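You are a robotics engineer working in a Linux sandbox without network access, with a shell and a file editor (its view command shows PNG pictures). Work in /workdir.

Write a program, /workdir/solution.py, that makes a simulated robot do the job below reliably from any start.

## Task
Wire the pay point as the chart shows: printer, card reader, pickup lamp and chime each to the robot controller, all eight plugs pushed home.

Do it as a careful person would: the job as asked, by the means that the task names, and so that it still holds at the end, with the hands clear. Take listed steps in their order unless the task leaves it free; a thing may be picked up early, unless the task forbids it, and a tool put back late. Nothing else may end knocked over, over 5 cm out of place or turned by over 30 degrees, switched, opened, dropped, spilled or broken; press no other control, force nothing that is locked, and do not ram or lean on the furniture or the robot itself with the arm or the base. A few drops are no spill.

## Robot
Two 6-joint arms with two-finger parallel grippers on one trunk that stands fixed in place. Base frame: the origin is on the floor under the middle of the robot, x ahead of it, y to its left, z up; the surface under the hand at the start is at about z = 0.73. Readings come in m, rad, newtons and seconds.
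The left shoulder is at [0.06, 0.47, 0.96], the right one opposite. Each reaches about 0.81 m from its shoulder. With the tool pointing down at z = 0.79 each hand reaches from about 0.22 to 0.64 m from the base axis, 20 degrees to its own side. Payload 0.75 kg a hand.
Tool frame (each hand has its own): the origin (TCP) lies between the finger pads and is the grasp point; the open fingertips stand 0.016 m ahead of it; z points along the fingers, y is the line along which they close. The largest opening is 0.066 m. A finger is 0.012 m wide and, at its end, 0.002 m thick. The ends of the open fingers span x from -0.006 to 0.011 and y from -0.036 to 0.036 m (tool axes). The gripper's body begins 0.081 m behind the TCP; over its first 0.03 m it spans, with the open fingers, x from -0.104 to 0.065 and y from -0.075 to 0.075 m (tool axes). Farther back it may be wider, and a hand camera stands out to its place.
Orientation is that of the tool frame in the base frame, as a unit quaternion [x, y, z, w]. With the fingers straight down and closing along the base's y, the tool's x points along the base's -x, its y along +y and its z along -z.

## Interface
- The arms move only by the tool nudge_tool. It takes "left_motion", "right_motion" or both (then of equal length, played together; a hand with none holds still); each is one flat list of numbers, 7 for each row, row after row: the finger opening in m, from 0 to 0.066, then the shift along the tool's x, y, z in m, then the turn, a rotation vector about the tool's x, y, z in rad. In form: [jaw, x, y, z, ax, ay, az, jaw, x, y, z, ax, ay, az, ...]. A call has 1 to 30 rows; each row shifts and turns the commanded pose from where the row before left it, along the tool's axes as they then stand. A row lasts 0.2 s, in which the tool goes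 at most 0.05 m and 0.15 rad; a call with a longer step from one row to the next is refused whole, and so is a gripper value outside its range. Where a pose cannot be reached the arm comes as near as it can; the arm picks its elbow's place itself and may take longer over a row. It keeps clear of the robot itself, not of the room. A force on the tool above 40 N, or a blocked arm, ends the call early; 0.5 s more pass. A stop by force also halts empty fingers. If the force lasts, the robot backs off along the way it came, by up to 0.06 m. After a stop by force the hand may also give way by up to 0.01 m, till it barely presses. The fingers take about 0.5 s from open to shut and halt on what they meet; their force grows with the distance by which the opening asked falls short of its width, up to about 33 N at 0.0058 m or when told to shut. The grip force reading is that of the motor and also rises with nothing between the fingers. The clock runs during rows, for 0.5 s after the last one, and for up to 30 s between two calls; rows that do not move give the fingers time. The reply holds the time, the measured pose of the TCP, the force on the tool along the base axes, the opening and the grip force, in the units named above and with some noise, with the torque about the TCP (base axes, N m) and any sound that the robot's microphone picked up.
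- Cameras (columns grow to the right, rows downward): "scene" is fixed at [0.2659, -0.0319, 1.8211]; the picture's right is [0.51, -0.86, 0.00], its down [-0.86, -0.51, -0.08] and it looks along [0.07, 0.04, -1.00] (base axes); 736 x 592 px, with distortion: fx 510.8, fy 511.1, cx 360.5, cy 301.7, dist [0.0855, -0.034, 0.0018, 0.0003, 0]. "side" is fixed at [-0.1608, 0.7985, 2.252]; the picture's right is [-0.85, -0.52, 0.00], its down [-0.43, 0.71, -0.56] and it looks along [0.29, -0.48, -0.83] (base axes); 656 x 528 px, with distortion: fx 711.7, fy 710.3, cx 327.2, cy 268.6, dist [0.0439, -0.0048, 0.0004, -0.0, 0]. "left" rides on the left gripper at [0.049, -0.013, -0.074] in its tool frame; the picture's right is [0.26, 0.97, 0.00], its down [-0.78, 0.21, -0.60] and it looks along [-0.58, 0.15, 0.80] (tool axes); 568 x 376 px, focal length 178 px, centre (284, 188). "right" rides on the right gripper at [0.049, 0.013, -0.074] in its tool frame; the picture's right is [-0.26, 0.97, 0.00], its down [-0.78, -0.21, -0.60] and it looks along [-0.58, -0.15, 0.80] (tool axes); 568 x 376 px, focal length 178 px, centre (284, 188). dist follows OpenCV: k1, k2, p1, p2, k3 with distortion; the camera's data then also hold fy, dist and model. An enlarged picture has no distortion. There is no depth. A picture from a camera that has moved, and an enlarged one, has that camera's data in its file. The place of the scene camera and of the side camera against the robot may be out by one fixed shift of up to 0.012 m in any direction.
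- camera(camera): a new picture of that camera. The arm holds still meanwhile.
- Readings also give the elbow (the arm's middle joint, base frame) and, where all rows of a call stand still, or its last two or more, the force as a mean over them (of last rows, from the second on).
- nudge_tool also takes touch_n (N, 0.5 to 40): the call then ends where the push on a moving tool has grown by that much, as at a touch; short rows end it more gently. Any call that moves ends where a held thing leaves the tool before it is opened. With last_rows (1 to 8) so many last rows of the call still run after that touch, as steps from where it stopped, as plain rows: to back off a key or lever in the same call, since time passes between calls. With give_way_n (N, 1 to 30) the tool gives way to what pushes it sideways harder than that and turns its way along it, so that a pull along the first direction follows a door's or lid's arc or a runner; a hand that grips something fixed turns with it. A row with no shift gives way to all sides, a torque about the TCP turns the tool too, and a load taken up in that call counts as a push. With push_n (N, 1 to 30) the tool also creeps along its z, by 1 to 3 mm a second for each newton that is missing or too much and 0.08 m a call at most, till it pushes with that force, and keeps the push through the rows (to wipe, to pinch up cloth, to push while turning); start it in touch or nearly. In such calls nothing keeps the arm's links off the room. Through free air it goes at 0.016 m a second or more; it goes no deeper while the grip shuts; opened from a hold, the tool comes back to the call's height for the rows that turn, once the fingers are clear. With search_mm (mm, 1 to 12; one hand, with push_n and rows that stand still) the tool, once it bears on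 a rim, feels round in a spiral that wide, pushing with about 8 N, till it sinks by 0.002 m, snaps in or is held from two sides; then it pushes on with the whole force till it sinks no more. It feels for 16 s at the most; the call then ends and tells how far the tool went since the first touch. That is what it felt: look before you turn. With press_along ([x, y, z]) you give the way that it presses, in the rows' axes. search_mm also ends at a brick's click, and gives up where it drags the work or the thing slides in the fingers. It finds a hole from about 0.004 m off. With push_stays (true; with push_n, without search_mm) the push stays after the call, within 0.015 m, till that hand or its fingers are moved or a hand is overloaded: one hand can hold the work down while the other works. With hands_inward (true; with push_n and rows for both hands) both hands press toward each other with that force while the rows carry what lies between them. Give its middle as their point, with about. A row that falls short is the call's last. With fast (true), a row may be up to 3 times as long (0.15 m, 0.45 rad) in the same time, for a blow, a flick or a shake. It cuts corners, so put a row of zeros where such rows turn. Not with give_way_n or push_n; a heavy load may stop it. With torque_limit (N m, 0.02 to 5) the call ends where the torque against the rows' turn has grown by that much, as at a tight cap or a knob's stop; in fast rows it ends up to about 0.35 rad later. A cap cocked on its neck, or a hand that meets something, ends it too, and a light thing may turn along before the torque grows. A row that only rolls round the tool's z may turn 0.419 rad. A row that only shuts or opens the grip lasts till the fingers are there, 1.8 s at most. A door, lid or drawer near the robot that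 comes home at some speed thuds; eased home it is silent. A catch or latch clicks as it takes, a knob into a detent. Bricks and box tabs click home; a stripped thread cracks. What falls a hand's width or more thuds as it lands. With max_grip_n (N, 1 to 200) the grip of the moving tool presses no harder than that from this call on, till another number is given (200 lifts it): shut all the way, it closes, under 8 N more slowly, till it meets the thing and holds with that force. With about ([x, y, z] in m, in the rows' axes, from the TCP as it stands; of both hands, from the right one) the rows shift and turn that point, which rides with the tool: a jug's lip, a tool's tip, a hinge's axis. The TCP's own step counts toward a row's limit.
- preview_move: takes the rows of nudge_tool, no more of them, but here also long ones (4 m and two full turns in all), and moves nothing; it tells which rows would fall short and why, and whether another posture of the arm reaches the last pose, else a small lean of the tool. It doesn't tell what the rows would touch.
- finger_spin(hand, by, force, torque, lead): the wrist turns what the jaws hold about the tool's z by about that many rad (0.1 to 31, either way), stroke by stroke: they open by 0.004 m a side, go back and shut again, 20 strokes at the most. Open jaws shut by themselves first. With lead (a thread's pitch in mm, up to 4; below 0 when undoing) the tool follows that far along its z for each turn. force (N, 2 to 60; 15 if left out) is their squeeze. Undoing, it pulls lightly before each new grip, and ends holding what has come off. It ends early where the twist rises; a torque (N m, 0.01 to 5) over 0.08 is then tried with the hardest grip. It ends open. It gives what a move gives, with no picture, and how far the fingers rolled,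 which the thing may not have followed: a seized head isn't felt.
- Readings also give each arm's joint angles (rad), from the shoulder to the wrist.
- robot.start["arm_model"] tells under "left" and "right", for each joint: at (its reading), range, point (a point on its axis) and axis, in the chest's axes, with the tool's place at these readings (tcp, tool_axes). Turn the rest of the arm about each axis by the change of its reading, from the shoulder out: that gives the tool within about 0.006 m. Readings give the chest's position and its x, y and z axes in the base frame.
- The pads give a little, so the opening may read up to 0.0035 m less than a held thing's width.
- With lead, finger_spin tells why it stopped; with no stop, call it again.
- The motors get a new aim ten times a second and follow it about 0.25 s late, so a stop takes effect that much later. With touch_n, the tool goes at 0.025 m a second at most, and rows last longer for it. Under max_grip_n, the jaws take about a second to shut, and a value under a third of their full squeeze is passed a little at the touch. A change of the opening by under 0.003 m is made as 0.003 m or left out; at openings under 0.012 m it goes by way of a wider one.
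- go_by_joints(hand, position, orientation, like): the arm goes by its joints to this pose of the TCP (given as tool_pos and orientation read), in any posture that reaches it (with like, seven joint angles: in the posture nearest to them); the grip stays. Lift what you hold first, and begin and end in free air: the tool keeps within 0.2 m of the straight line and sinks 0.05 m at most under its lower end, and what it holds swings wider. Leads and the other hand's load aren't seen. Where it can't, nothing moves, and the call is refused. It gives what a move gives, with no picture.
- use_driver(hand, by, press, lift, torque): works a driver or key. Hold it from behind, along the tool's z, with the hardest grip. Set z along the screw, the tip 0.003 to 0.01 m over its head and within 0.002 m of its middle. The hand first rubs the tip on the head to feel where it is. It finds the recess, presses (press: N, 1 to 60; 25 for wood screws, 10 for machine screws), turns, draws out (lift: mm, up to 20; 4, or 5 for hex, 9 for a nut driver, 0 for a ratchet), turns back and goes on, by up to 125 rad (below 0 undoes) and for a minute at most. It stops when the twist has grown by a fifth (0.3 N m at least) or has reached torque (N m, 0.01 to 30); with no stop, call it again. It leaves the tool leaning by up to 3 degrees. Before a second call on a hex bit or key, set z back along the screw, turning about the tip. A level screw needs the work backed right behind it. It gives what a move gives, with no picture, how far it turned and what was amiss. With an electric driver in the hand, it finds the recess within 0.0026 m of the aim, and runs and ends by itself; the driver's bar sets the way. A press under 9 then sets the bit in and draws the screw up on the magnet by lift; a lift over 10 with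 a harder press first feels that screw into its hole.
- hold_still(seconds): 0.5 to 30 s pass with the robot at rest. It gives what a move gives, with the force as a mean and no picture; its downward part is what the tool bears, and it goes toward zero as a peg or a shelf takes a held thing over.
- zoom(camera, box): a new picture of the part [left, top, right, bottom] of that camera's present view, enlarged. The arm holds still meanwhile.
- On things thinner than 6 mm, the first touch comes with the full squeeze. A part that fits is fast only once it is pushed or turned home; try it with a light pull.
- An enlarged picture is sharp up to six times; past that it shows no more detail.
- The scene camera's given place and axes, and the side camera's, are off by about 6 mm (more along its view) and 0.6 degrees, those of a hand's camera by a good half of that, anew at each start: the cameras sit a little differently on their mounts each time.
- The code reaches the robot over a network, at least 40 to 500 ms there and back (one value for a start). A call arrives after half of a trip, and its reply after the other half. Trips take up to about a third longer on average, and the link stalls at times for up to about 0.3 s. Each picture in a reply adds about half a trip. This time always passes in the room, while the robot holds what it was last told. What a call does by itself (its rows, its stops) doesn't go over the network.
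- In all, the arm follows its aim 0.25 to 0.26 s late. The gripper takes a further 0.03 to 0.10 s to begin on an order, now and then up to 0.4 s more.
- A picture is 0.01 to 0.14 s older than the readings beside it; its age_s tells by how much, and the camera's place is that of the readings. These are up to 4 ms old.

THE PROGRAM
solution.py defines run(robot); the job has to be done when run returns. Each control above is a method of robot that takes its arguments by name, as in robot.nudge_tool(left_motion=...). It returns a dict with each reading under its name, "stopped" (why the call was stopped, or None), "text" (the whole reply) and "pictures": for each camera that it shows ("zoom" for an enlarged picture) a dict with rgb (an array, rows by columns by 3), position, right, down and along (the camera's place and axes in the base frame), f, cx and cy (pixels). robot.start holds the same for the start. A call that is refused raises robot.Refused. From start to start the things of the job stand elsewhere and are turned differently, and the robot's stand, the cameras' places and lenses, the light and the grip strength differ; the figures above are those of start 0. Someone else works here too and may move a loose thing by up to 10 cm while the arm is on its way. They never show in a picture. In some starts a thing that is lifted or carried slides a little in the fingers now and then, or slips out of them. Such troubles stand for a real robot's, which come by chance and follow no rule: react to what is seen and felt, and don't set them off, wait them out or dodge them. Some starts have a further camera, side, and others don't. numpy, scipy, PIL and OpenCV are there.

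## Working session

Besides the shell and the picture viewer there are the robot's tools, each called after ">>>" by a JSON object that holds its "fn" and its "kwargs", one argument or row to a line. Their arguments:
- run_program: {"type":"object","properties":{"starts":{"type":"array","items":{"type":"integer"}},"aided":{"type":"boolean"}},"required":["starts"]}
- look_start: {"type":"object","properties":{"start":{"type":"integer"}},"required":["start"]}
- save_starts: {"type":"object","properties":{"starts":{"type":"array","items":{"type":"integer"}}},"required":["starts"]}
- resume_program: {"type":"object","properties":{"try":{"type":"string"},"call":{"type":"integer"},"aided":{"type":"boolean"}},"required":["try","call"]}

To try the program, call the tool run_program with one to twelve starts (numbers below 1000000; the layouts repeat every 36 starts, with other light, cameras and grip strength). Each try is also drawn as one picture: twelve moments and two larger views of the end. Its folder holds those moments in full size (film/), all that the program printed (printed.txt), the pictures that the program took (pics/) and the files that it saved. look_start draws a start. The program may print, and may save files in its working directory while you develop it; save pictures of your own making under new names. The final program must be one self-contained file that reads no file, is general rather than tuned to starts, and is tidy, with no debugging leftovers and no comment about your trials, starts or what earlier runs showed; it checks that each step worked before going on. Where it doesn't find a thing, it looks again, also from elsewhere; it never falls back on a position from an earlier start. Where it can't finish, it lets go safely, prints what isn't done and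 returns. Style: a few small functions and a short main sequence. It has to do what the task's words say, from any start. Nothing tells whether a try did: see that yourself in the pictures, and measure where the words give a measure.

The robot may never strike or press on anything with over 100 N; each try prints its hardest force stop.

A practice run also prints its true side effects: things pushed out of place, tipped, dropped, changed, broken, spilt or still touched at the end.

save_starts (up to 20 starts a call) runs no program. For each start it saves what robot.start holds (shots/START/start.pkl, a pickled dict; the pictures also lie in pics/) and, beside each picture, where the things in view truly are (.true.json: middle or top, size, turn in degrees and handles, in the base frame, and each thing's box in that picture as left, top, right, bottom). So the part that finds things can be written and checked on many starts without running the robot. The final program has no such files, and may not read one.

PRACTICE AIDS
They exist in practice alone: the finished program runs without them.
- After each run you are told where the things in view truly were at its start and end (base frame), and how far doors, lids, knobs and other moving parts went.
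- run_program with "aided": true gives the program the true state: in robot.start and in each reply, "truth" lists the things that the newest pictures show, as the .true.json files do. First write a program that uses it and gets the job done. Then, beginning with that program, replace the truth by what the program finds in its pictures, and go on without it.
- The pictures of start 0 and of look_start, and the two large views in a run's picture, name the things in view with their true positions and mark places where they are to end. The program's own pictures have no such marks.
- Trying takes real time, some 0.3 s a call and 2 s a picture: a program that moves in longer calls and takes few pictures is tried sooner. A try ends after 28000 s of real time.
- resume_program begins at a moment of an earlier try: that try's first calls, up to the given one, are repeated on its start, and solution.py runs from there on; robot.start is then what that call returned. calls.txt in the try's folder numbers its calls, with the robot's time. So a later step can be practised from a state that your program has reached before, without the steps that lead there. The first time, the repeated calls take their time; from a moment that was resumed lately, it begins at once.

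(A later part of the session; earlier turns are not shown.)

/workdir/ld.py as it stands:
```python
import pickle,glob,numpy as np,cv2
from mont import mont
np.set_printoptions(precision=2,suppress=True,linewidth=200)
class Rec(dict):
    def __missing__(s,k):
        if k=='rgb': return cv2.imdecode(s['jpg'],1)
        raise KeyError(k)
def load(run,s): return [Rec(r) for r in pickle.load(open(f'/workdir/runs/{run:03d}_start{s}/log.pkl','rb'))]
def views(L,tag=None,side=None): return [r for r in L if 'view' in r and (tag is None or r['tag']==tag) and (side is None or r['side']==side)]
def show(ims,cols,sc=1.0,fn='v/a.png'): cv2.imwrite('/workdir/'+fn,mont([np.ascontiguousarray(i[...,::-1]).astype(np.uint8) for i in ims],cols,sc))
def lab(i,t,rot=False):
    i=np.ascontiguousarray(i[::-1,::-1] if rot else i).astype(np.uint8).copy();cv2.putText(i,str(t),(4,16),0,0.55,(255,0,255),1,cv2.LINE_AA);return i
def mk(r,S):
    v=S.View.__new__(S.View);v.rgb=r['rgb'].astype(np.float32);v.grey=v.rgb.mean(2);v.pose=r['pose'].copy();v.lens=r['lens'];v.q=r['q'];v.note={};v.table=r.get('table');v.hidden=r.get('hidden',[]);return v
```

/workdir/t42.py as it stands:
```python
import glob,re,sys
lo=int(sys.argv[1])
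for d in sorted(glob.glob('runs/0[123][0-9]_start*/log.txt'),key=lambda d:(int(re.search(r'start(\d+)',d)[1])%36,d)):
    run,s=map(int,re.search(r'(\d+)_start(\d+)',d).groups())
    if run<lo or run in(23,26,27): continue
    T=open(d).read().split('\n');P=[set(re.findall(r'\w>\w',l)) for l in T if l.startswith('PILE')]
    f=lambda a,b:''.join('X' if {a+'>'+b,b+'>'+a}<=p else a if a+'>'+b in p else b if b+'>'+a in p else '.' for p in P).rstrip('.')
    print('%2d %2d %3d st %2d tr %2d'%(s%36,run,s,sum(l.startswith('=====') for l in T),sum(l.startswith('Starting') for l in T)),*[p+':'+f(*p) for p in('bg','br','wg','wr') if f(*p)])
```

```bash
cd /workdir && cat sh.sh lg.sh; ./sh.sh 030 749; ./sh.sh 030 785; python t42.py 30; ls runs/030_start749; grep -l "turned 9[0-9]\|turned 8[0-9]" -r runs/*/*.txt | head
```

```text
#!/bin/bash
# sh.sh run start : short story
./lg.sh $1 $2 '=====|SURVEY|Starting|force|pop|thud|left the|blocked|entered False' 170 | sed 's/ q \[.*//; s/Starting over with this step/!!/; s/===== //; s/controller //; s/SURVEY n[0-9]*/   /; s/ t[0-9]* / /; s/ rot .*//; s/[bgwr]: //g; s/ r:$//; s/right /R /; s/left /L /' | cut -c1-${3:-120}
#!/bin/bash
# lg.sh run start regex
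sed -e "s/np.float64//g; s/array//g; s/'stops so far[^']*'//; s/'stopped in row[^']*'//; s/[(),']//g; s/  */ /g; s/\[ /[/g; s/ \]/]/g; s/\[\]//" runs/$(printf %03d $1)_start$2/log.txt | grep -E "${3:-.}" | cut -c1-${4:-200}
 7 30 763 st 19 tr  0 bg:gggggbggXgXggg
10 30 766 st 14 tr  0 bg:ggggggggg
10 30 802 st 22 tr  2 bg:ggggggggggg
20 30 740 st 12 tr  0 bg:ggggg
24 30 744 st 11 tr  0 bg:bb
29 30 749 st 15 tr  0 bg:bbbbbbX
29 30 785 st 17 tr  0 bg:bbbbbbbX
32 30 752 st 13 tr  0 bg:gggggg..g
calls.txt
film
film.png
log.pkl
log.txt
pics
printed.txt
solution.pysed: can't read runs/024_start749/log.txt: No such file or directory
sed: can't read runs/024_start785/log.txt: No such file or directory
```

View /workdir/runs/030_start749/film.png

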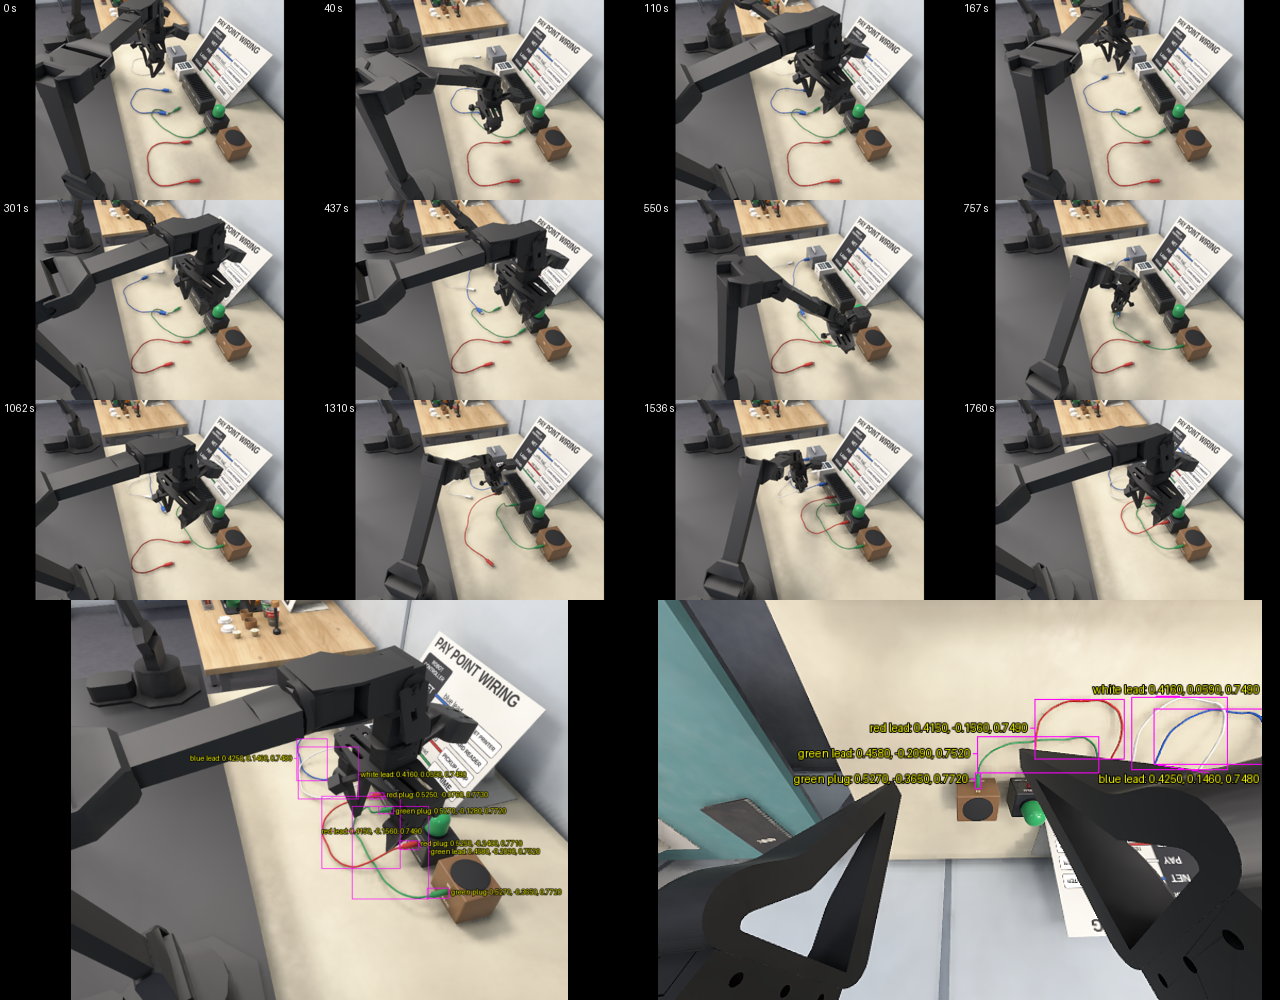

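```bash
cd /workdir && cat src/a_geometry.py src/c_plugs.py src/f_handling.py
```

```text
"""Wires the pay point: each lead joins one device to the robot controller.

The hand cameras find their own place from the devices' lettering, and the plugs by colour and outline.
Step by step, the plug that is least in the way of the other leads is drawn clear, laid down nearer
its socket, or pushed home and inspected.

All places are in the row's frame: its origin is on the table under the middle of the
controller's face, x runs into the faces, y to the left and z up.
"""
from collections import Counter
from contextlib import suppress
from functools import lru_cache, partial
from itertools import permutations

import cv2
import numpy as np
from numpy.linalg import inv, norm
from PIL import Image, ImageDraw, ImageFont
from scipy.optimize import least_squares
from scipy.spatial.transform import Rotation

MM = 0.001
X, Y, Z = np.eye(3)


class Trouble(Exception):
    """A step did not work."""


# ---------------------------------------------------------------- geometry

def frame(shift=(0, 0, 0), turn=(0, 0, 0)):
    pose = np.eye(4)
    pose[:3, :3], pose[:3, 3] = cv2.Rodrigues(np.array(turn, float))[0], shift
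    return pose


def offset(six):
    return frame(six[:3], six[3:])


def step(a, b):
    """Shift and turn that lead from pose a to pose b, in a's axes."""
    rel = inv(a) @ b
    return np.r_[rel[:3, 3], Rotation.from_matrix(rel[:3, :3]).as_rotvec()]


def carry(pose, points):
    return np.asarray(points) @ pose[:3, :3].T + pose[:3, 3]


def estimate(errors, mean, cov, guess=None):
    """Updates a Gaussian belief by errors that are given in standard deviations, some of them wild."""
    root = np.linalg.cholesky(cov)

    def residuals(u):
        e = errors(mean + root @ u)
        return np.r_[np.sign(e) * np.sqrt(4 * np.log1p(e * e / 4)), u]

    first = np.zeros(len(mean)) if guess is None else np.linalg.solve(root, guess - mean)
    fit = least_squares(residuals, first, xtol=1e-5, ftol=1e-4, max_nfev=40)
    return mean + root @ fit.x, root @ inv(fit.jac.T @ fit.jac) @ root.T


class View:
    """A picture with the pose of its camera."""

    def __init__(self, picture):
        self.rgb = picture["rgb"].astype(np.float32)
        self.grey = self.rgb.mean(2)
        axes = Rotation.from_matrix(np.transpose([picture[k] for k in ("right", "down", "along")]))
        self.pose = frame(picture["position"], axes.as_rotvec())
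        self.lens = np.array([[picture["f"], 0, picture["cx"]], [0, picture["f"], picture["cy"]], [0, 0, 1.0]])
        self.hidden = []

    def project(self, points, pose=None):
        rays = carry(inv(self.pose if pose is None else pose), points) @ self.lens.T
        return rays[..., :2] / np.maximum(rays[..., 2:], 1e-6)

    def sees(self, points):
        pixels = self.project(points)
        return ((pixels > 0) & (pixels < np.subtract(self.grey.shape[::-1], 1))).all(-1)

    def flatten(self, image, corner, across, down, size, border=cv2.BORDER_CONSTANT):
        """The image as it lies on a plane, with the given steps from pixel to pixel."""
        warp = self.lens @ self.pose[:3, :3].T @ np.c_[across, down, corner - self.pose[:3, 3]]
        return cv2.warpPerspective(image, warp, size, flags=cv2.INTER_LINEAR | cv2.WARP_INVERSE_MAP, borderMode=border)


def sample(image, pixels):
    pixels = pixels.astype(np.float32)
    return cv2.remap(image, pixels[..., 0], pixels[..., 1], cv2.INTER_LINEAR, borderMode=cv2.BORDER_REPLICATE)


def outline(view, corners, pose, count):
    """Points along the silhouette of a convex solid, and their outward directions in the picture."""
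    pixels = view.project(carry(pose, corners))
    hull = cv2.convexHull(pixels.astype(np.float32), returnPoints=False)[:, 0]
    hull = np.r_[hull, hull[0]]
    sides = np.diff(pixels[hull], axis=0)
    run = np.r_[0, np.cumsum(norm(sides, axis=1))]
    at = (np.arange(count) + 0.5) / count * run[-1]
    along = sides[np.searchsorted(run, at) - 1]
    points = np.transpose([np.interp(at, run, c) for c in corners[hull].T])
    return points, np.c_[along[:, 1], -along[:, 0]] / norm(along, axis=1)[:, None]


def strongest(scores, steps):
    """Along each line of scores, the place of the highest and its value (0 at a line's end)."""
    rows, top = np.arange(len(scores)), np.clip(scores.argmax(1), 1, len(steps) - 2)
    a, b, c = (scores[rows, top + i] for i in (-1, 0, 1))
    return steps[top] + np.clip(summit(a, b, c), -1, 1) * (steps[1] - steps[0]), b * ((b >= a) & (b >= c))


# ---------------------------------------------------------------- the plugs

def solid(back, front, width, height, radius):
    """Points on a bar along x with rounded edges (mm); without height it is round."""
    turns = (np.arange(32) + 0.5) * np.pi / 16
    circle = np.c_[np.cos(turns), np.sin(turns)]
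    core = np.sign(circle) * (np.array([width, height]) / 2 - radius) if height else circle * (width / 2 - radius)
    return MM * np.concatenate([np.c_[np.full(32, end + way * radius * (np.sin(a) - 1)), core + circle * radius * np.cos(a)]
                                for end, way in ((back, -1), (front, 1)) for a in np.linspace(0, np.pi / 2, 4)])


class Lead:
    """A lead and its plugs. A plug's frame is on its axis where body and metal tip meet; x points forward."""

    def __init__(self, colour, body, tip, sockets):
        self.colour, self.sockets = colour, sockets
        self.length, self.width, self.height = 0.03, body[0] * MM, (body[1] or body[0]) * MM
        self.reach, self.round = tip[0] * MM, not body[1]
        self.body = solid(-30, 0, *body, 2) if body[1] else np.r_[solid(-30, -1, *body, 1), solid(-1, 0, *body, 0.05)]
        self.tip = solid(-1, tip[0] - 1, *tip[1:], 0.2)
        self.boot = np.r_[solid(-30, -29, 9, 0, 0.1), solid(-42, -30, 6, 0, 0.1)]

    def likeness(self, rgb, table):
        """From 0 to 1, how much each pixel has the lead's colour, given the table's."""
        tones = np.log(rgb + 10) - np.log(table + 10)
        r, g, b = np.moveaxis(tones, -1, 0)
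        if self.colour == "white":
            hue = np.minimum((b - (r + g) / 2) / 0.08, 3 - np.ptp(tones, axis=-1) / 0.2)
            return np.clip(np.minimum(hue, (g + 0.7) / 0.25), 0, 1).astype(np.float32)
        hue = dict(red=(r - np.maximum(g, b) - 0.25) / 0.6, green=(g - (r + b) / 2 - np.maximum(b - g, 0) * 2) / 0.5,
                   blue=(b - np.maximum(r, g) - 0.15) / 0.5)[self.colour]
        return np.clip(hue, 0, 1).astype(np.float32)

    def parts(self, inside, outside):
        """From 0 to 1, how much two samples of colour and likeness look like the two sides of a plug's outline."""
        change = inside - outside
        if self.colour == "white":
            return inside[..., 3] * np.clip(np.maximum(2 * change[..., 3], change[..., 2] / 15), 0, 1)
        return np.clip(2 * change[..., 3], 0, 1)


BLUE = Lead("blue", (15, 14), (13, 11.7, 8), ("printer NET", "controller NET"))
WHITE = Lead("white", (17, 12), (9, 12, 4.5), ("reader DATA", "controller PAY"))
GREEN = Lead("green", (12, 0), (14, 3.5, 0), ("controller SOUND", "chime IN"))
RED = Lead("red", (13, 0), (9.5, 5.5, 0), ("controller LAMP", "lamp POWER"))
LEADS = [BLUE, GREEN, WHITE, RED]


def shade(view, solids):
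    """The pixels that these convex solids cover."""
    mask = np.zeros(view.grey.shape, np.uint8)
    for points in solids:
        cv2.fillConvexPoly(mask, cv2.convexHull(np.clip(view.project(points), -9999, 9999).round().astype(np.int32)), 1)
    return mask


def overlaid(view, lead, pose):
    """The share of a plug's top, toward its front, that shows the colour of another lead."""
    top = cv2.erode(shade(view, [carry(pose, np.maximum(lead.body, [-0.018, -1, 0.002]))]), np.ones((15, 15)))
    smooth = cv2.GaussianBlur(view.rgb, (0, 0), 1.5)
    colours = {other: other.likeness(smooth, view.table) > 0.5 for other in LEADS}
    foreign = cv2.morphologyEx(np.uint8(~colours.pop(lead) & (sum(colours.values()) > 0)), cv2.MORPH_OPEN, np.ones((9, 9)))
    return (foreign * top > shade(view, view.hidden[:1])).sum() / max(top.sum(), 1)


# How far a plug may be shifted and turned from where it is looked for, the likeliest case first.
LYING = np.array([[0.004, 0.004, 0.0007, 0.02, 0.02, 0.15], [0.005, 0.005, 0.002, 0.3, 0.12, 0.15]])
HELD = np.outer([0.07, 0.35, 1, 2.5], [0.003, 0.0005, 0.003, 0.01, 0.1, 0.01])
PLUGGED = np.array([[0.004, 0.0005, 0.0005, 0.02, 0.05, 0.07]])


def fit_plug(view, lead, pose, spread):
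    """Draws a plug's pose to its outline in a picture; also gives the share of the outline that fits."""
    pixel = norm(pose[:3, 3] - view.pose[:3, 3]) / view.lens[0, 0]
    smooth = cv2.GaussianBlur(view.rgb, (0, 0), 0.8)
    layers, dice = np.dstack([smooth, lead.likeness(smooth, view.table)]), np.random.default_rng(0)

    def contrast(pixels, normals, gap):
        inside, outside = (sample(layers, pixels + normals * way * gap) for way in (-1, 1))
        return norm((inside - outside)[..., :3], axis=-1), lead.parts(inside, outside)

    def rim(now):
        points, normals = outline(view, lead.body, now, 120)
        covered = shade(view, [carry(now, lead.boot), *view.hidden[:1]])
        shown = (sample(covered, view.project(carry(now, points))[None] + normals * 2)[0] == 0) & view.sees(carry(now, points))
        return points[shown], normals[shown]

    six = np.zeros(6)
    for width, gap in ((1.2, 1.2), (0.4, 0.7)):
        points, normals = rim(pose @ offset(six))
        if len(points) < 30:
            return pose, 0
        trials = six + dice.normal(size=(4000, 6)) * spread * width * (np.arange(4000) > 0)[:, None]
        moved = np.einsum("nij,mj->nmi", Rotation.from_rotvec(trials[:, 3:]).as_matrix(), points) + trials[:, None, :3]
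        edge, parts = contrast(view.project(carry(pose, moved)), normals, max(1.5, gap * MM / pixel))
        six = trials[((np.minimum(edge / 20, 1) * parts).mean(1) - 0.005 * ((trials / spread) ** 2).sum(1)).argmax()]
    for reach in np.maximum(np.array([1.5, 1, 0.6]) * MM / pixel, 2.5):
        points, normals = rim(pose @ offset(six))
        if len(points) < 30:
            return pose, 0
        pixels, steps = view.project(carry(pose @ offset(six), points)), np.linspace(-reach, reach, 33)
        lines = pixels[:, None] + normals[:, None] * steps[:, None]
        scores = contrast(lines, normals[:, None], 1)[0] * contrast(lines, normals[:, None], max(1.5, 0.4 * MM / pixel))[1]
        along, strength = strongest(scores, steps)
        good, pixels = strength > 4, pixels + normals * along[:, None]

        def errors(trial):
            return ((view.project(carry(pose @ offset(trial), points)) - pixels) * normals).sum(1)[good] * 3 / reach

        six = estimate(errors, np.zeros(6), np.diag(spread ** 2), six)[0]
    return pose @ offset(six), (abs(errors(six)) < 1.5).sum() / len(points)


def best_fit(view, lead, pose, spreads, least=0.55):
    """The plug's pose, or None; a wider spread is tried while the fit is poor, and has to fit clearly better."""
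    plug, quality = None, least - 0.1
    for spread in spreads:
        if quality < 0.85:
            rolls = (0, -0.55, 0.55) if spread[3] > 0.2 and not lead.round else (0,)
            guesses = [frame(Z * 0.005 * abs(roll)) @ pose @ frame(turn=X * roll) for roll in rolls]
            fit = max((fit_plug(view, lead, guess, spread) for guess in guesses), key=lambda fit: fit[1])
            plug, quality = fit if fit[1] > quality + 0.1 else (plug, quality)
    return plug


# ---------------------------------------------------------------- handling a plug

# The corner of a finger that comes nearest the table, and how far behind a plug's shoulder it belongs.
LOW, GRASP = np.array([7.5, 0, 16]) * MM, 0.019
SPARE = 0.018
# Heights on the way down to a grip, and the share of the joints' play that is left at each.
DESCENT = (0.05, 0.6), (0.02, 0.2)


def heading(pose):
    return np.arctan2(pose[1, 0], pose[0, 0])


def home(socket):
    """The pose of a plug that is home in this socket."""
    return frame(np.array([0, SOCKETS[socket][0], SOCKET_HEIGHT]) * MM)


def astride(lead, plug, tilt, above=0.0):
    """The tool with its fingers either side of a plug, or so far above that."""
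    pose = hand_pose((0, 0, 0), heading(plug), tilt)
    pose[:3, 3] = carry(plug, -X * GRASP) + Z * (above + 0.0007 - lead.height / 2) - carry(pose, LOW)
    return pose


def hand_points(jaw):
    """Points round the fingers and on the front of the gripper's body."""
    cuts = [finger(side, jaw, length)[3:] for side in (-1, 1) for length in (0, 7, 15, 25, 40, 60, 80, 97)]
    fingers = [grid(*np.linspace(cut.min(0), cut.max(0), 3).T[:2], cut[:1, 2]) for cut in cuts]
    return np.concatenate([*fingers, grid(np.linspace(-104, 65, 6), np.linspace(-75, 75, 5), [-81]) * MM])


def bumps(points, boxes=()):
    """Whether any of the points is in or near a device, the chart or one of these boxes."""
    return any(((points > low - 0.005) & (points < high + 0.005)).all(1).any() for low, high in [*BOXES, CHART, *boxes])


def on_edge(lead, plug):
    """How far its cable has rolled a plug, beyond what the fingers set right as they shut."""
    roll = 0 if lead.round else np.arctan2(plug[2, 1], plug[2, 2])
    return roll - np.clip(roll, -0.2, 0.2)


def grasp(arm, lead, plug, tilt):
    """The tool astride a plug and clear of the table; it rolls with a plug on an edge as far as room and wrist allow."""
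    level = astride(lead, plug, tilt, max(lead.height / 2 + 0.0008 - plug[2, 3], 0))
    for roll in np.trim_zeros(on_edge(lead, plug) * np.array([1, 0.75, 0.5])):
        pose = plug @ frame(turn=X * roll) @ inv(plug) @ level
        points, q = carry(pose, hand_points(arm.jaw)), arm.joints(pose)
        if q is not None and abs(q - arm.angles(level)).max() < 1 and not bumps(points):
            return frame(Z * max(0.0008 - points[:, 2].min(), 0)) @ pose
    return level


def unrolled(tool):
    """The tool with its fingers at one height."""
    across = tool[:3, 1]
    return tool @ frame(turn=tool[:3, :3].T @ np.cross(across, across * [1, 1, 0]) / norm(across[:2]))


def sight(arm, lead, plug, spreads, least=0.55):
    """Looks closely at a plug that is not in the hand; gives its pose, or None."""
    arm.locate(arm.look([0, plug[1, 3], 0.03], 2))
    return best_fit(arm.look(carry(plug, -X * 0.012), 3.5), lead, plug, spreads, least)


def sink(arm, pose, short):
    """Lowers the open fingers toward pose, unless the hand meets something."""
    arm.near(pose, short)
    if arm.wrench[2] > 9 and (arm.tool() - pose)[2, 3] > 0.005:
        raise Trouble(f"something is under the {arm.side} hand")


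def pinch(arm, pose):
    """Lowers the fingers the last bit of the way to pose and shuts them, without bearing on the table."""
    sink(arm, frame(Z * 0.009) @ pose, 0)
    for _ in range(3):
        sink(arm, pose, 0)
        if (arm.tool() - pose)[2, 3] < (0.0035 if arm.wrench[2] > 4 else 0.001):
            break
    if (arm.tool() - pose)[2, 3] > 0.004:
        raise Trouble(f"something is under the {arm.side} fingers")
    if arm.wrench[2] > 4:
        arm.press(arm.tool(), Z, arm.tool()[:3, 3])
    arm.grip(0)


def check_grip(arm, lead):
    if not -0.003 < arm.width - lead.width < -0.0002:
        raise Trouble(f"the fingers do not hold the {lead.colour} plug alone")


def look_at_held(arm, lead, held):
    check_grip(arm, lead)
    return arm.look(carry(arm.tool() @ held, [-0.004, 0, 0.002]), 3.6)


def take(arm, lead, plug, tilt, spreads, snug=False):
    """Grips a plug and gives its pose in the hand. A snug grip is by the nose and needs little room beside it."""
    arm.jaw, hold = (lead.width + 0.006, frame(X * 0.011)) if snug else (lead.width + SPARE, frame())
    arm.go(frame(-X * 0.02) @ astride(lead, plug, tilt, 0.1))
    sense = arm.senses(astride(lead, plug, tilt), -Z)
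    for above, short in DESCENT:
        sink(arm, frame(Z * above) @ grasp(arm, lead, plug @ hold, tilt), short * sense)
        plug = sight(arm, lead, plug, spreads)
        if plug is None or abs(on_edge(lead, plug)) > 0.55:
            raise Trouble(f"the {lead.colour} plug does not lie as it seemed to")
        if on_edge(lead, plug):
            arm.jaw = min(arm.jaw, lead.width + 0.009)
    pinch(arm, grasp(arm, lead, plug @ hold, tilt))
    check_grip(arm, lead)
    held = inv(arm.tool()) @ plug
    held[:3, :3], held[1, 3] = hand_pose((0, 0, 0), 0, tilt)[:3, :3].T, 0
    return held


def lift(arm, lead, held):
    """Draws a gripped plug back, from under what may hang over its nose, and raises it."""
    back = -0.035 * (arm.tool() @ held)[:3, 0]
    arm.go(frame([min(back[0], 0), back[1], 0.008]) @ unrolled(arm.tool()), 0.02)
    x, _, z = arm.tool()[:3, 3]
    arm.go(frame([min(-0.07 - x, 0), 0, 0.09 - z]) @ arm.tool(), 0.02)
    view = look_at_held(arm, lead, held)
    if overlaid(view, lead, arm.tool(view.q) @ held) > 0.1:
        raise Trouble(f"another cable is caught in the fingers with the {lead.colour} plug")


def lower(arm):
    """Brings the fingers straight down to the table."""
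    for height in (0.012, 0.002):
        arm.near(frame(Z * min(height - carry(arm.tool(), LOW)[2], 0)) @ arm.tool(), 0)


def let_go(arm):
    with suppress(Trouble):
        arm.unbend()
    arm.grip(min(max(arm.jaw, arm.width + SPARE), OPEN))
    arm.go(frame([-0.012, 0, 0.05]) @ unrolled(arm.tool()), 0.02)


def give_up(arm):
    """Sets down what the fingers hold, clear of the devices, and takes the hand away."""
    with suppress(Trouble):
        if arm.jaw == 0 and arm.width > 0.002 and carry(arm.tool(), LOW)[2] > 0.015:
            arm.go(frame(X * min(-0.11 - arm.tool()[0, 3], 0)) @ arm.tool(), 0.02)
            lower(arm)
    with suppress(Trouble):
        let_go(arm)


def relay(arm, lead, plug, tilt, spot, snug):
    """Lays a plug down at another spot."""
    lift(arm, lead, take(arm, lead, plug, tilt, LYING, snug))
    arm.go(astride(lead, spot, tilt, 0.06), 0.025)
    lower(arm)
    let_go(arm)


def tug(arm, pose, shift):
    """Grips a cable with the tool at pose and draws it along, with the fingers above other cables."""
    arm.jaw = 0.026
    arm.go(frame([-0.02, 0, 0.1]) @ pose)
    arm.locate(arm.look([0, pose[1, 3], 0.03], 2))
    sense = arm.senses(pose, -Z)
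    for above, short in DESCENT:
        sink(arm, frame(Z * above) @ pose, short * sense)
    pinch(arm, pose)
    if not 0.001 < arm.width < 0.009:
        raise Trouble("the fingers do not hold the cable alone")
    arm.go(frame(Z * 0.028) @ pose, 0.02)
    arm.go(frame(shift + Z * 0.028) @ pose, 0.015)
    lower(arm)
    let_go(arm)


class Insertion:
    """A held plug on its way into a socket. Depths are those of its tip behind the device's face."""

    def __init__(self, arm, lead, held, socket):
        self.arm, self.lead, self.home = arm, lead, home(socket)
        self.held = self.first = held
        arm.snapped = False

    def at(self, depth):
        return frame(X * (depth - self.lead.reach)) @ self.home @ inv(self.held)

    def tip(self):
        return carry(self.arm.tool() @ self.held, X * self.lead.reach) - self.home[:3, 3]

    def look(self, first=False):
        """Sees how the plug sits in the fingers now, and where the hand is."""
        arm, lead = self.arm, self.lead
        view = look_at_held(arm, lead, self.held)
        tool = arm.tool(view.q)
        plug = best_fit(view, lead, tool @ self.held, HELD[first:])
        if plug is None:
            raise Trouble(f"the {lead.colour} plug does not show well in the fingers")
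        view.hidden += [carry(plug, lead.body), carry(plug, lead.tip)]
        arm.locate(view)
        self.held = inv(tool) @ plug
        slip = step(self.first, self.held)
        if not -0.22 < slip[4] < 0.45 or not -0.006 < slip[0] < 0.009:
            raise Trouble(f"the {lead.colour} plug has slid in the fingers")

    def line_up(self):
        """Comes down over any cables to just before the socket."""
        arm = self.arm
        arm.go(frame(Z * 0.04) @ self.at(-0.055), 0.025)
        arm.locate(arm.look(self.home[:3, 3], 2))
        self.look()
        sense = arm.senses(self.at(0), X)
        arm.near(frame(Z * 0.005) @ self.at(-0.028), sense)
        arm.near(self.at(-0.02), 0.4 * sense)
        arm.near(self.at(-0.014), 0.2 * sense, 0.012)
        self.look()
        for depth in (-0.006, -0.0025):
            arm.near(self.at(depth), 0, 0.012)
        if norm(self.tip()[1:]) > 0.0006:
            arm.near(self.at(-0.0015), 0, 0.012)

    def enter(self):
        """Puts the tip into the socket, feeling for it if the tip lands on the rim."""
        self.arm.near(self.at(0.0035), 0, 0.012)
        if self.tip()[0] < 0.0012 and norm(self.tip()[1:]) < 0.003:
            self.arm.play([self.arm.q] * 3, push_n=8, search_mm=3, press_along=self.held[:3, 0].tolist())
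            if not self.arm.snapped:
                self.look()
        return self.tip()[0] > 0.0012 and norm(self.tip()[1:]) < 0.003 or self.arm.snapped

    def lean(self, depth, force):
        self.arm.press(self.at(depth), X * force, self.home[:3, 3])

    def push_home(self):
        """Pushes straight along the plug, harder as it resists, till it snaps in; then seats it firmly."""
        force = 4
        while not self.arm.snapped and force < 27 and self.tip()[0] < self.lead.reach - 0.0005:
            depth = self.tip()[0]
            self.lean(depth + 0.001, force)
            force += 3 * (self.tip()[0] < depth + 0.0007)
        for force in (12, 17):
            self.lean(self.tip()[0] + 0.001, force)


def plug_in(arm, lead, plug, tilt, socket):
    """Takes a plug from the table to its socket. Once it is in there, it is let go of and never pulled."""
    insertion = Insertion(arm, lead, take(arm, lead, plug, tilt, LYING), socket)
    lift(arm, lead, insertion.held)
    insertion.look(first=True)
    for _ in range(3):
        insertion.line_up()
        if insertion.enter():
            with suppress(Trouble):
                insertion.push_home()
            return let_go(arm)
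        arm.go(frame(-X * 0.015) @ arm.tool(), 0.012)
    raise Trouble(f"the {lead.colour} plug does not find {socket}")


def push_again(arm, lead, plug, tilt, socket):
    """Pushes home a plug that is in its socket already."""
    with suppress(Trouble):
        Insertion(arm, lead, take(arm, lead, plug, tilt, PLUGGED), socket).push_home()
    let_go(arm)


def inspect(arm, lead, socket):
    """The pose of the plug that is in this socket, or None."""
    arm.jaw = OPEN
    for back, tilt in ((0.025, 0.2), (0.035, 0.5)):
        arm.go(frame(-X * back) @ astride(lead, home(socket), tilt, 0.05))
        plug = sight(arm, lead, frame(-X * 0.002) @ home(socket), PLUGGED, 0.65)
        if plug is not None:
            return plug
    return None
```

```bash
cd /workdir && ./sh.sh 30 749; echo; ./sh.sh 30 802; cat t8.py | head -40; ls runs/030_start749/film
```

```text
    b:-149 -62 -24C-80 87 -25 g:-72 -45 20-14 -198 22 w:-61 253 -11-30 415 -11 r:-103 -242 -12-137 -403 -12
relay n29 L blue -80 87 -25 -165 233 0 tilt 10
    b:-164 237 20-149 -62 -29C g:-13 -198 21-72 -44 21 w:-30 415 -11-59 255 -8 r:-103 -242 -11-138 -404 -13
relay n61 R red -138 -404 -13 -200 -311 0 tilt 10
    b:-164 237 20-149 -61 -28C g:-14 -198 21-71 -44 21 w:-60 253 -11-30 416 -9 r:-207 -312 0-103 -243 -15
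relay n92 L white -60 253 -11 -200 116 0 tilt 10
    b:-164 237 21-149 -61 -29C g:-72 -44 21-14 -198 22 w:-195 106 -19-92 371 26 r:-207 -312 0-103 -243 -15
plug_in n124 L blue -164 237 21 printer NET tilt 22
    b:-168 -50 -72C g:-14 -198 21-72 -44 18 w:-91 365 6-146 116 -34 r:-207 -312 0-103 -243 -15
plug_in n181 R green -14 -198 21 chime IN tilt 26
    b:-133 -69 -78C g:-45 0 45 w:-91 366 6-125 102 -33C r:-207 -313 0-103 -243 -15C
relay n234 R green -45 0 45 -200 -48 0 tilt 10
    g:-209 -33 163 w:-91 366 7-96 96 -28 r:-207 -313 0-103 -243 -15C
plug_in n274 R green -209 -33 163 SOUND tilt 22
    b:-177 -60 -109 w:-91 366 7-96 96 -28 r:-207 -312 2-103 -243 -15C
plug_in n334 L white -91 366 7 reader DATA tilt 32
    b:-162 -62 -109 w:-93 105 -3 r:-207 -312 1-103 -242 -15C
relay n384 L white -93 105 -3 -200 86 0 tilt 10
    b:-150 -47 -87 w:-187 65 -32 r:-207 -312 0-103 -243 -15C
plug_in n414 L blue -150 -47 -87 NET tilt 32
    w:-186 65 -32 r:-207 -313 0-103 -243 -14C
tug n475 R -156 -227 160 [-0.04 0. 0.]
    w:-187 64 -33 r:-140 -242 -20-207 -312 0
plug_in n496 R red -140 -242 -20 LAMP tilt 22
    w:-186 64 -32 r:-208 -319 -73
plug_in n545 R red -208 -319 -73 lamp POWER tilt 22
    w:-187 64 -32
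relay n596 R white -187 64 -32 -130 26 0 tilt 10
    w:-125 26 -18-113 33 -18
plug_in n633 R white -125 26 -18 PAY tilt 38

    b:-23 -61 6-40 102 5 g:-17 -194 30-97 -48 29C w:-62 423 12-26 263 12 r:-149 -326 -2-142 -162 -2
tug n27 R -72 -226 -140 [0. -0.06 0.]
    b:-23 -62 3-40 102 5 g:-98 -48 29C-15 -249 23 w:-62 423 11-27 264 13 r:-149 -325 -3-140 -162 0
tug n54 R -72 -271 -150 [-0.12 0. 0.]
    b:-23 -61 5-40 102 5 g:-95 -46 40C-131 -245 26 w:-62 423 10-27 263 12 r:-149 -326 -2-145 -162 -4
relay n78 R red -145 -162 -4 -200 -86 0 tilt 10
    b:-23 -61 7-39 102 5 g:-130 -245 27-95 -49 39C w:-62 423 11-27 263 13 r:-199 -79 10-150 -327 -17
relay n109 L white -27 263 13 -200 116 0 tilt 10
    b:-23 -61 7-39 102 5 g:-130 -245 27-96 -49 39C w:-198 108 -12-117 361 23 r:-200 -79 10-151 -327 -16
plug_in n142 L white -117 361 23 reader DATA tilt 32
    b:-23 -62 4-40 102 5 g:-96 -49 39C-130 -245 27 w:-195 93 -24 r:-200 -80 9-150 -327 -16
plug_in n190 R red -150 -327 -16 lamp POWER tilt 22
    b:-23 -62 5-40 102 5 g:-96 -49 40C-130 -245 27 w:-195 92 -25 r:-199 -67 31
relay n242 R green -130 -245 27 -165 -197 0 tilt 10
    b:-23 -61 6-40 102 5 g:-165 -194 11-94 -53 32C w:-195 93 -24 r:-198 -65 31C
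plug_in n273 R green -165 -194 11 chime IN tilt 26
    b:-39 102 5-23 -60 8 g:-99 -56 31C w:-194 93 -25 r:-203 -70 83
plug_in n327 L blue -39 102 5 printer NET tilt 22
    b:-81 -60 -56 g:-120 43 72C w:-221 78 -52 r:-169 -33 89C
tug n383 R -138 -10 -120 [0. -0.06 0.]
    b:-89 -55 -77C g:-107 -16 65C w:-221 78 -51 r:-164 -82 67C
relay snug n407 R green -107 -16 65 -95 -108 0 tilt 10
!!: something is under the R hand.
    b:-77 -56 -76 g:-110 -17 68C w:-221 78 -52 r:-165 -82 66C
relay n429 R blue -77 -56 -76 -130 78 0 tilt 16
    b:-124 72 -34 g:-110 -17 68 w:-221 78 -52 r:-165 -83 66C
plug_in n461 L blue -124 72 -34 NET tilt 32
    g:-110 -18 68 w:-221 77 -52 r:-165 -83 66C
plug_in n519 R green -110 -18 68 SOUND tilt 22
    w:-221 78 -52 r:-93 -62 51C
tug n577 R -180 -133 -150 [-0.04 0. 0.]
    w:-221 78 -51
tug n610 R -246 -169 -100 [0. 0.06 0.]
    w:-221 78 -52 r:-102 -102 -18C
plug_in n635 R red -102 -102 -18 LAMP tilt 22
 HEARD 649 nudge_tool [heard: pop]
!!: another cable is caught in the fingers with the red plug.
    g:-33 -78 16 w:-221 77 -52 r:-130 -83 0
relay n680 L white -221 77 -52 -130 26 0 tilt 22
    g:-33 -79 15 w:-123 17 -16 r:-130 -83 0
plug_in n714 R white -123 17 -16 PAY tilt 32
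    g:-33 -78 16 r:-130 -83 0
plug_in n771 R red -130 -83 0 LAMP tilt 22
    g:-27 -76 16
relay n822 R green -27 -76 16 -95 -78 0 tilt 10
    g:-92 -67 34
plug_in n852 R green -92 -67 34 SOUND tilt 22
# t8.py run start first last [cols] : hand pictures with the fitted plugs
from ld import *
import core as S,sys
from core import *
run,s,a,b=map(int,sys.argv[1:5]);cols=int(sys.argv[5]) if len(sys.argv)>5 else 3
only=len(sys.argv)>6
L=load(run,s);ims=[]
for r in views(L):
    if not a<=r['view']<=b or (only and 'fits' not in r): continue
    v=mk(r,S);i=r['rgb'].copy()
    for c,p0,sp,P,q in r.get('fits',[]):
        lead=[l for l in LEADS if l.colour==c][0]
        for part in(lead.body,lead.tip):
            for u in v.project(carry(P,outline(v,part,P,40)[0])):
                if abs(u).max()<2000: cv2.circle(i,tuple((u*16).round().astype(int).tolist()),12,(255,0,255),-1,cv2.LINE_AA,4)
    ims.append(lab(i,(r['view'],r['side'],r['tag'],[round(f[4],2) for f in r.get('fits',[])][:4]),1))
show(ims[:cols*4],cols,min(1,1500/568/cols))
00_0s.png
01_40s.png
02_110s.png
03_167s.png
04_301s.png
05_437s.png
06_550s.png
07_757s.png
08_1062s.png
09_1310s.png
10_1536s.png
11_1760s.png
```

```bash
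cd /workdir && python t42.py 14 | grep -E "^ *(7|10|29|32|20|24) "; cat t34.py | head -30; ./sh.sh 30 785; ./sh.sh 30 763;./sh.sh 30 766
```

```text
 7 14  43 st 16 tr  0
 7 15  79 st 19 tr  1 bg:gggggggg wg:....www
 7 16 115 st 16 tr  0 bg:gggggbggXgggg
 7 20 187 st 16 tr  0 bg:gggggbg
 7 30 763 st 19 tr  0 bg:gggggbggXgXggg
10 17 154 st 16 tr  0 bg:gggggXXXXXX
10 30 766 st 14 tr  0 bg:ggggggggg
10 30 802 st 22 tr  2 bg:ggggggggggg
20 14  56 st 13 tr  0
20 16 128 st 15 tr  1 bg:ggggg
20 30 740 st 12 tr  0 bg:ggggg
24 18 168 st 11 tr  0 bg:bb
24 30 744 st 11 tr  0 bg:bb
29 19 173 st 18 tr  0 bg:bbbbbbbbbbbbb
29 21 209 st 14 tr  0 bg:bbbbbbbbbbb
29 30 749 st 15 tr  0 bg:bbbbbbX
29 30 785 st 17 tr  0 bg:bbbbbbbX
32 14  68 st 14 tr  0
32 15 104 st 16 tr  0 bg:ggggggggggg
32 30 752 st 13 tr  0 bg:gggggg..g
# t34.py run start kind a b cols : pictures of a run without logs (kind: survey|close)
import sys,glob,json,cv2,numpy as np
from ld import show,lab
run,s,kind,a,b,cols=sys.argv[1:7];every=int(sys.argv[7]) if len(sys.argv)>7 else 1
fs=sorted(glob.glob(f'runs/{int(run):03d}_start{s}/pics/*_zoom.json'),key=lambda f:int(f.split('/')[-1].split('_')[0]))
ims=[]
for f in fs:
    n=int(f.split('/')[-1].split('_')[0]);j=json.load(open(f))
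    if not int(a)<=n<=int(b): continue
    F=j['f'] if 'f' in j else j.get('fx');z=j['position'][2];y=j['position'][1]
    if (kind=='survey' and z>1.1 and 0<y<0.25) or (kind=='right' and z>1.1 and -0.25<y<0) or (kind=='close' and F>560): ims.append(lab(cv2.imread(f[:-4]+'png')[...,::-1],n,1))
print(len(ims));ims=ims[::every][:int(cols)*5];show(ims,int(cols),min(1,1600/568/int(cols)))
    b:-80 87 -25-148 -62 -24C g:-14 -198 21-72 -44 22 w:-30 415 -11-59 255 -9 r:-103 -242 -12-138 -403 -12
relay n28 L blue -80 87 -25 -165 233 0 tilt 10
    b:-149 -62 -28C-160 235 19 g:-14 -198 22-72 -44 21 w:-30 415 -10-60 255 -8 r:-103 -242 -12-137 -404 -12
relay n59 R red -137 -404 -12 -200 -311 0 tilt 10
    b:-149 -61 -27C-160 234 18 g:-72 -44 21-13 -198 21 w:-30 415 -11-61 254 -9 r:-202 -309 0-103 -243 -15
relay n88 L blue -160 234 18 -200 203 0 tilt 10
    b:-201 208 13-149 -61 -29C g:-13 -198 22-72 -44 21 w:-59 254 -9-30 415 -10 r:-104 -243 -15-203 -309 1
relay n118 L white -59 254 -9 -200 116 0 tilt 10
    b:-201 208 12-149 -62 -30C g:-72 -44 21-13 -198 21 w:-191 98 -29-88 376 26 r:-203 -309 1-103 -243 -15
plug_in n150 L blue -201 208 12 printer NET tilt 22
    b:-168 -50 -72C g:-14 -199 21-72 -44 16 w:-100 357 -1-149 138 -29 r:-203 -310 0-103 -243 -15
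plug_in n208 R green -14 -199 21 chime IN tilt 26
    b:-131 -69 -78C g:-41 0 47 w:-100 357 0-123 124 -27C r:-203 -309 1-103 -243 -15C
relay n263 R green -41 0 47 -200 -48 0 tilt 10
    b:-182 -63 -114C-175 -44 -130 g:-207 -39 135C-212 -36 172 w:-100 357 0-88 125 -25 r:-203 -310 0-103 -243 -15C
relay snug n306 R green -207 -39 135 -130 -168 0 tilt 10
    b:-176 -66 -109 g:-129 -157 41 w:-100 357 0-87 126 -21 r:-104 -243 -15-203 -310 0
relay n338 L white -87 126 -21 -200 86 0 tilt 10
    b:-154 -48 -93 g:-129 -157 40 w:-193 72 -24-109 354 29 r:-203 -309 1-104 -243 -15
relay n369 R red -104 -243 -15 -200 -56 0 tilt 10
    b:-154 -49 -93 g:-278 -49 -179C w:-193 72 -23-107 352 28 r:-202 -312 -22-197 -53 7C
plug_in n399 L white -107 352 28 reader DATA tilt 32
    b:-154 -48 -94 g:-279 -50 -179C w:-192 66 -29 r:-202 -312 -21-197 -53 9C
plug_in n448 L blue -154 -48 -94 NET tilt 32
 entered False n479 tip [-0.39 -3.25 -0.51]
    g:-279 -50 -178C w:-192 66 -30 r:-202 -312 -21-197 -53 8C
plug_in n522 R red -202 -312 -21 lamp POWER tilt 22
    g:-279 -50 -177 w:-192 66 -30 r:-196 -52 9C
plug_in n574 R green -279 -50 -177 SOUND tilt 22
    w:-192 66 -30 r:-196 -46 37
plug_in n634 R red -196 -46 37 LAMP tilt 22
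    w:-192 66 -30
relay n681 R white -192 66 -30 -130 26 0 tilt 10
    w:-121 16 -19
plug_in n711 R white -121 16 -19 PAY tilt 38
    b:-40 -48 0-41 117 2 g:-49 -97 2-68 66 3 w:-204 233 -35-109 367 -34 r:41 -387 20-17 -233 22
tug n27 R -76 -251 -170 [-0.08 0.06 0.]
    b:-40 -49 -2-41 117 3 g:-68 66 2-49 -97 0 w:-204 233 -35-109 367 -34 r:-93 -175 2439 -390 -2
tug n51 R -72 -391 -170 [-0.12 0. 0.]
    b:-40 -50 -2-41 117 2 g:-49 -97 1-69 65 3 w:-204 233 -34-109 367 -33 r:-76 -385 0-93 -175 28
relay n76 R red -76 -385 0 -200 -281 0 tilt 10
    b:-40 -47 2-41 117 2 g:-49 -97 1-69 65 3 w:-204 233 -34-109 367 -34 r:-191 -282 0-96 -182 -5
relay n106 L white -109 367 -34 -200 311 0 tilt 10
    b:-40 -48 0-41 117 2 g:-68 65 3-49 -97 1 w:-206 238 13-201 306 -12 r:-191 -282 0-96 -182 -6
relay n133 R blue -40 -48 0 -130 18 0 tilt 10
    b:-129 25 22-40 117 1 g:-94 64 -9-53 -99 -11 w:-207 238 13-201 306 -9 r:-191 -282 0-96 -181 -6
plug_in n162 L blue -40 117 1 printer NET tilt 22
    b:-101 17 -57 g:-87 -75 -44-93 84 -53 w:-206 238 12-202 308 -15 r:-191 -282 1-96 -181 -5
relay n217 R red -96 -181 -5 -165 -56 0 tilt 10
    b:-101 18 -56 g:-87 -76 -44-93 84 -53 w:-206 238 12-201 306 -13 r:-166 -52 0-190 -285 -17
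plug_in n248 L blue -101 18 -56 NET tilt 32
    g:-87 -74 -41-71 81 -43C w:-207 238 12-199 247 11 r:-165 -52 1-190 -285 -17
relay snug n304 L white -199 247 11 -165 311 0 tilt 10
    g:-86 -73 -41-66 75 -47C w:-205 303 -162 r:-165 -52 1-190 -285 -17
tug n340 L -273 381 130 [0. -0.06 0.]
    g:-87 -74 -40-66 75 -46C w:-154 276 26C-177 255 -31 r:-166 -52 1-190 -285 -17
plug_in n363 R green -87 -74 -40 chime IN tilt 22
    g:-108 93 86C w:-179 254 -33 r:-165 -53 0-190 -285 -17
tug n426 L -276 204 170 [0. -0.06 0.]
    g:-108 93 87C w:-187 265 -21-166 226 41 r:-165 -52 0-190 -285 -17
plug_in n452 R red -190 -285 -17 lamp POWER tilt 22
    g:-108 94 86C w:-166 226 40-188 266 -21 r:-163 -42 22
tug n507 R -111 40 -100 [0. -0.06 0.]
    g:-91 38 76 w:-166 226 40-187 266 -21 r:-163 -42 22
relay n533 L white -166 226 40 -165 26 0 tilt 10
    g:-91 38 76 w:-163 23 -1-184 273 24 r:-163 -42 21
plug_in n561 R green -91 38 76 SOUND tilt 22
    w:-184 272 23-163 23 0 r:-163 -42 22
plug_in n616 L white -184 272 23 reader DATA tilt 32
    w:-160 14 -29 r:-163 -42 22
plug_in n668 R white -160 14 -29 PAY tilt 32
    r:-163 -42 22
plug_in n722 R red -163 -42 22 LAMP tilt 22
    b:-23 -61 7-40 102 4 g:-97 -49 30C-17 -194 30 w:-62 423 12-27 263 13 r:-149 -326 -2-141 -162 -2
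tug n27 R -75 -226 -140 [0. -0.06 0.]
    b:-23 -61 6-39 102 4 g:-97 -48 31C-19 -246 24 w:-62 423 12-27 264 13 r:-149 -326 -2-139 -162 1
tug n51 R -72 -268 -150 [-0.12 0. 0.]
    b:-39 102 4-23 -61 5 g:-94 -46 39C-138 -241 28 w:-63 423 11-26 264 12 r:-149 -325 -2-144 -161 -3
relay n75 L white -26 264 12 -200 116 0 tilt 10
    b:-23 -61 6-39 102 4 g:-138 -242 29-95 -46 38C w:-198 104 -15-115 367 27 r:-143 -162 -3-149 -326 -3
relay n105 R red -143 -162 -3 -200 -86 0 tilt 10
    b:-23 -61 6-40 102 5 g:-137 -241 29-98 -53 35C w:-198 104 -16-114 364 25 r:-198 -78 11-150 -327 -16
plug_in n137 L white -114 364 25 reader DATA tilt 32
    b:-23 -61 6-39 102 4 g:-138 -242 30-98 -52 39C w:-195 92 -26 r:-198 -78 11-150 -327 -16
plug_in n190 R red -150 -327 -16 lamp POWER tilt 22
    b:-23 -61 6-40 102 3 g:-98 -53 36C-138 -242 30C w:-195 91 -27 r:-198 -65 33
plug_in n243 L blue -40 102 3 printer NET tilt 22
    b:-78 -52 -57 g:-125 -253 -1-114 52 50C w:-231 72 -59 r:-193 -18 45
plug_in n305 R green -125 -253 -1 chime IN tilt 22
    b:-78 -52 -57 g:-114 52 50C w:-232 72 -59 r:-192 -10 62
tug n358 R -144 7 -120 [-0.04 -0.06 0.]
    b:-84 -46 -70 g:-157 -2 65 w:-231 73 -58 r:-192 -10 61
plug_in n383 L blue -84 -46 -70 NET tilt 38
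    g:-157 -2 65 w:-232 72 -59 r:-192 -10 61
plug_in n445 R green -157 -2 65 SOUND tilt 22
    w:-232 73 -58 r:-192 -10 61
plug_in n506 R red -192 -10 61 LAMP tilt 22
    w:-231 73 -59
relay n553 L white -231 73 -59 -130 26 0 tilt 22
    w:-123 17 -16
plug_in n586 R white -123 17 -16 PAY tilt 32
```

```bash
cd /workdir && python t34.py 30 749 right 150 720 4 1 | tail -3
```

```text
11
```

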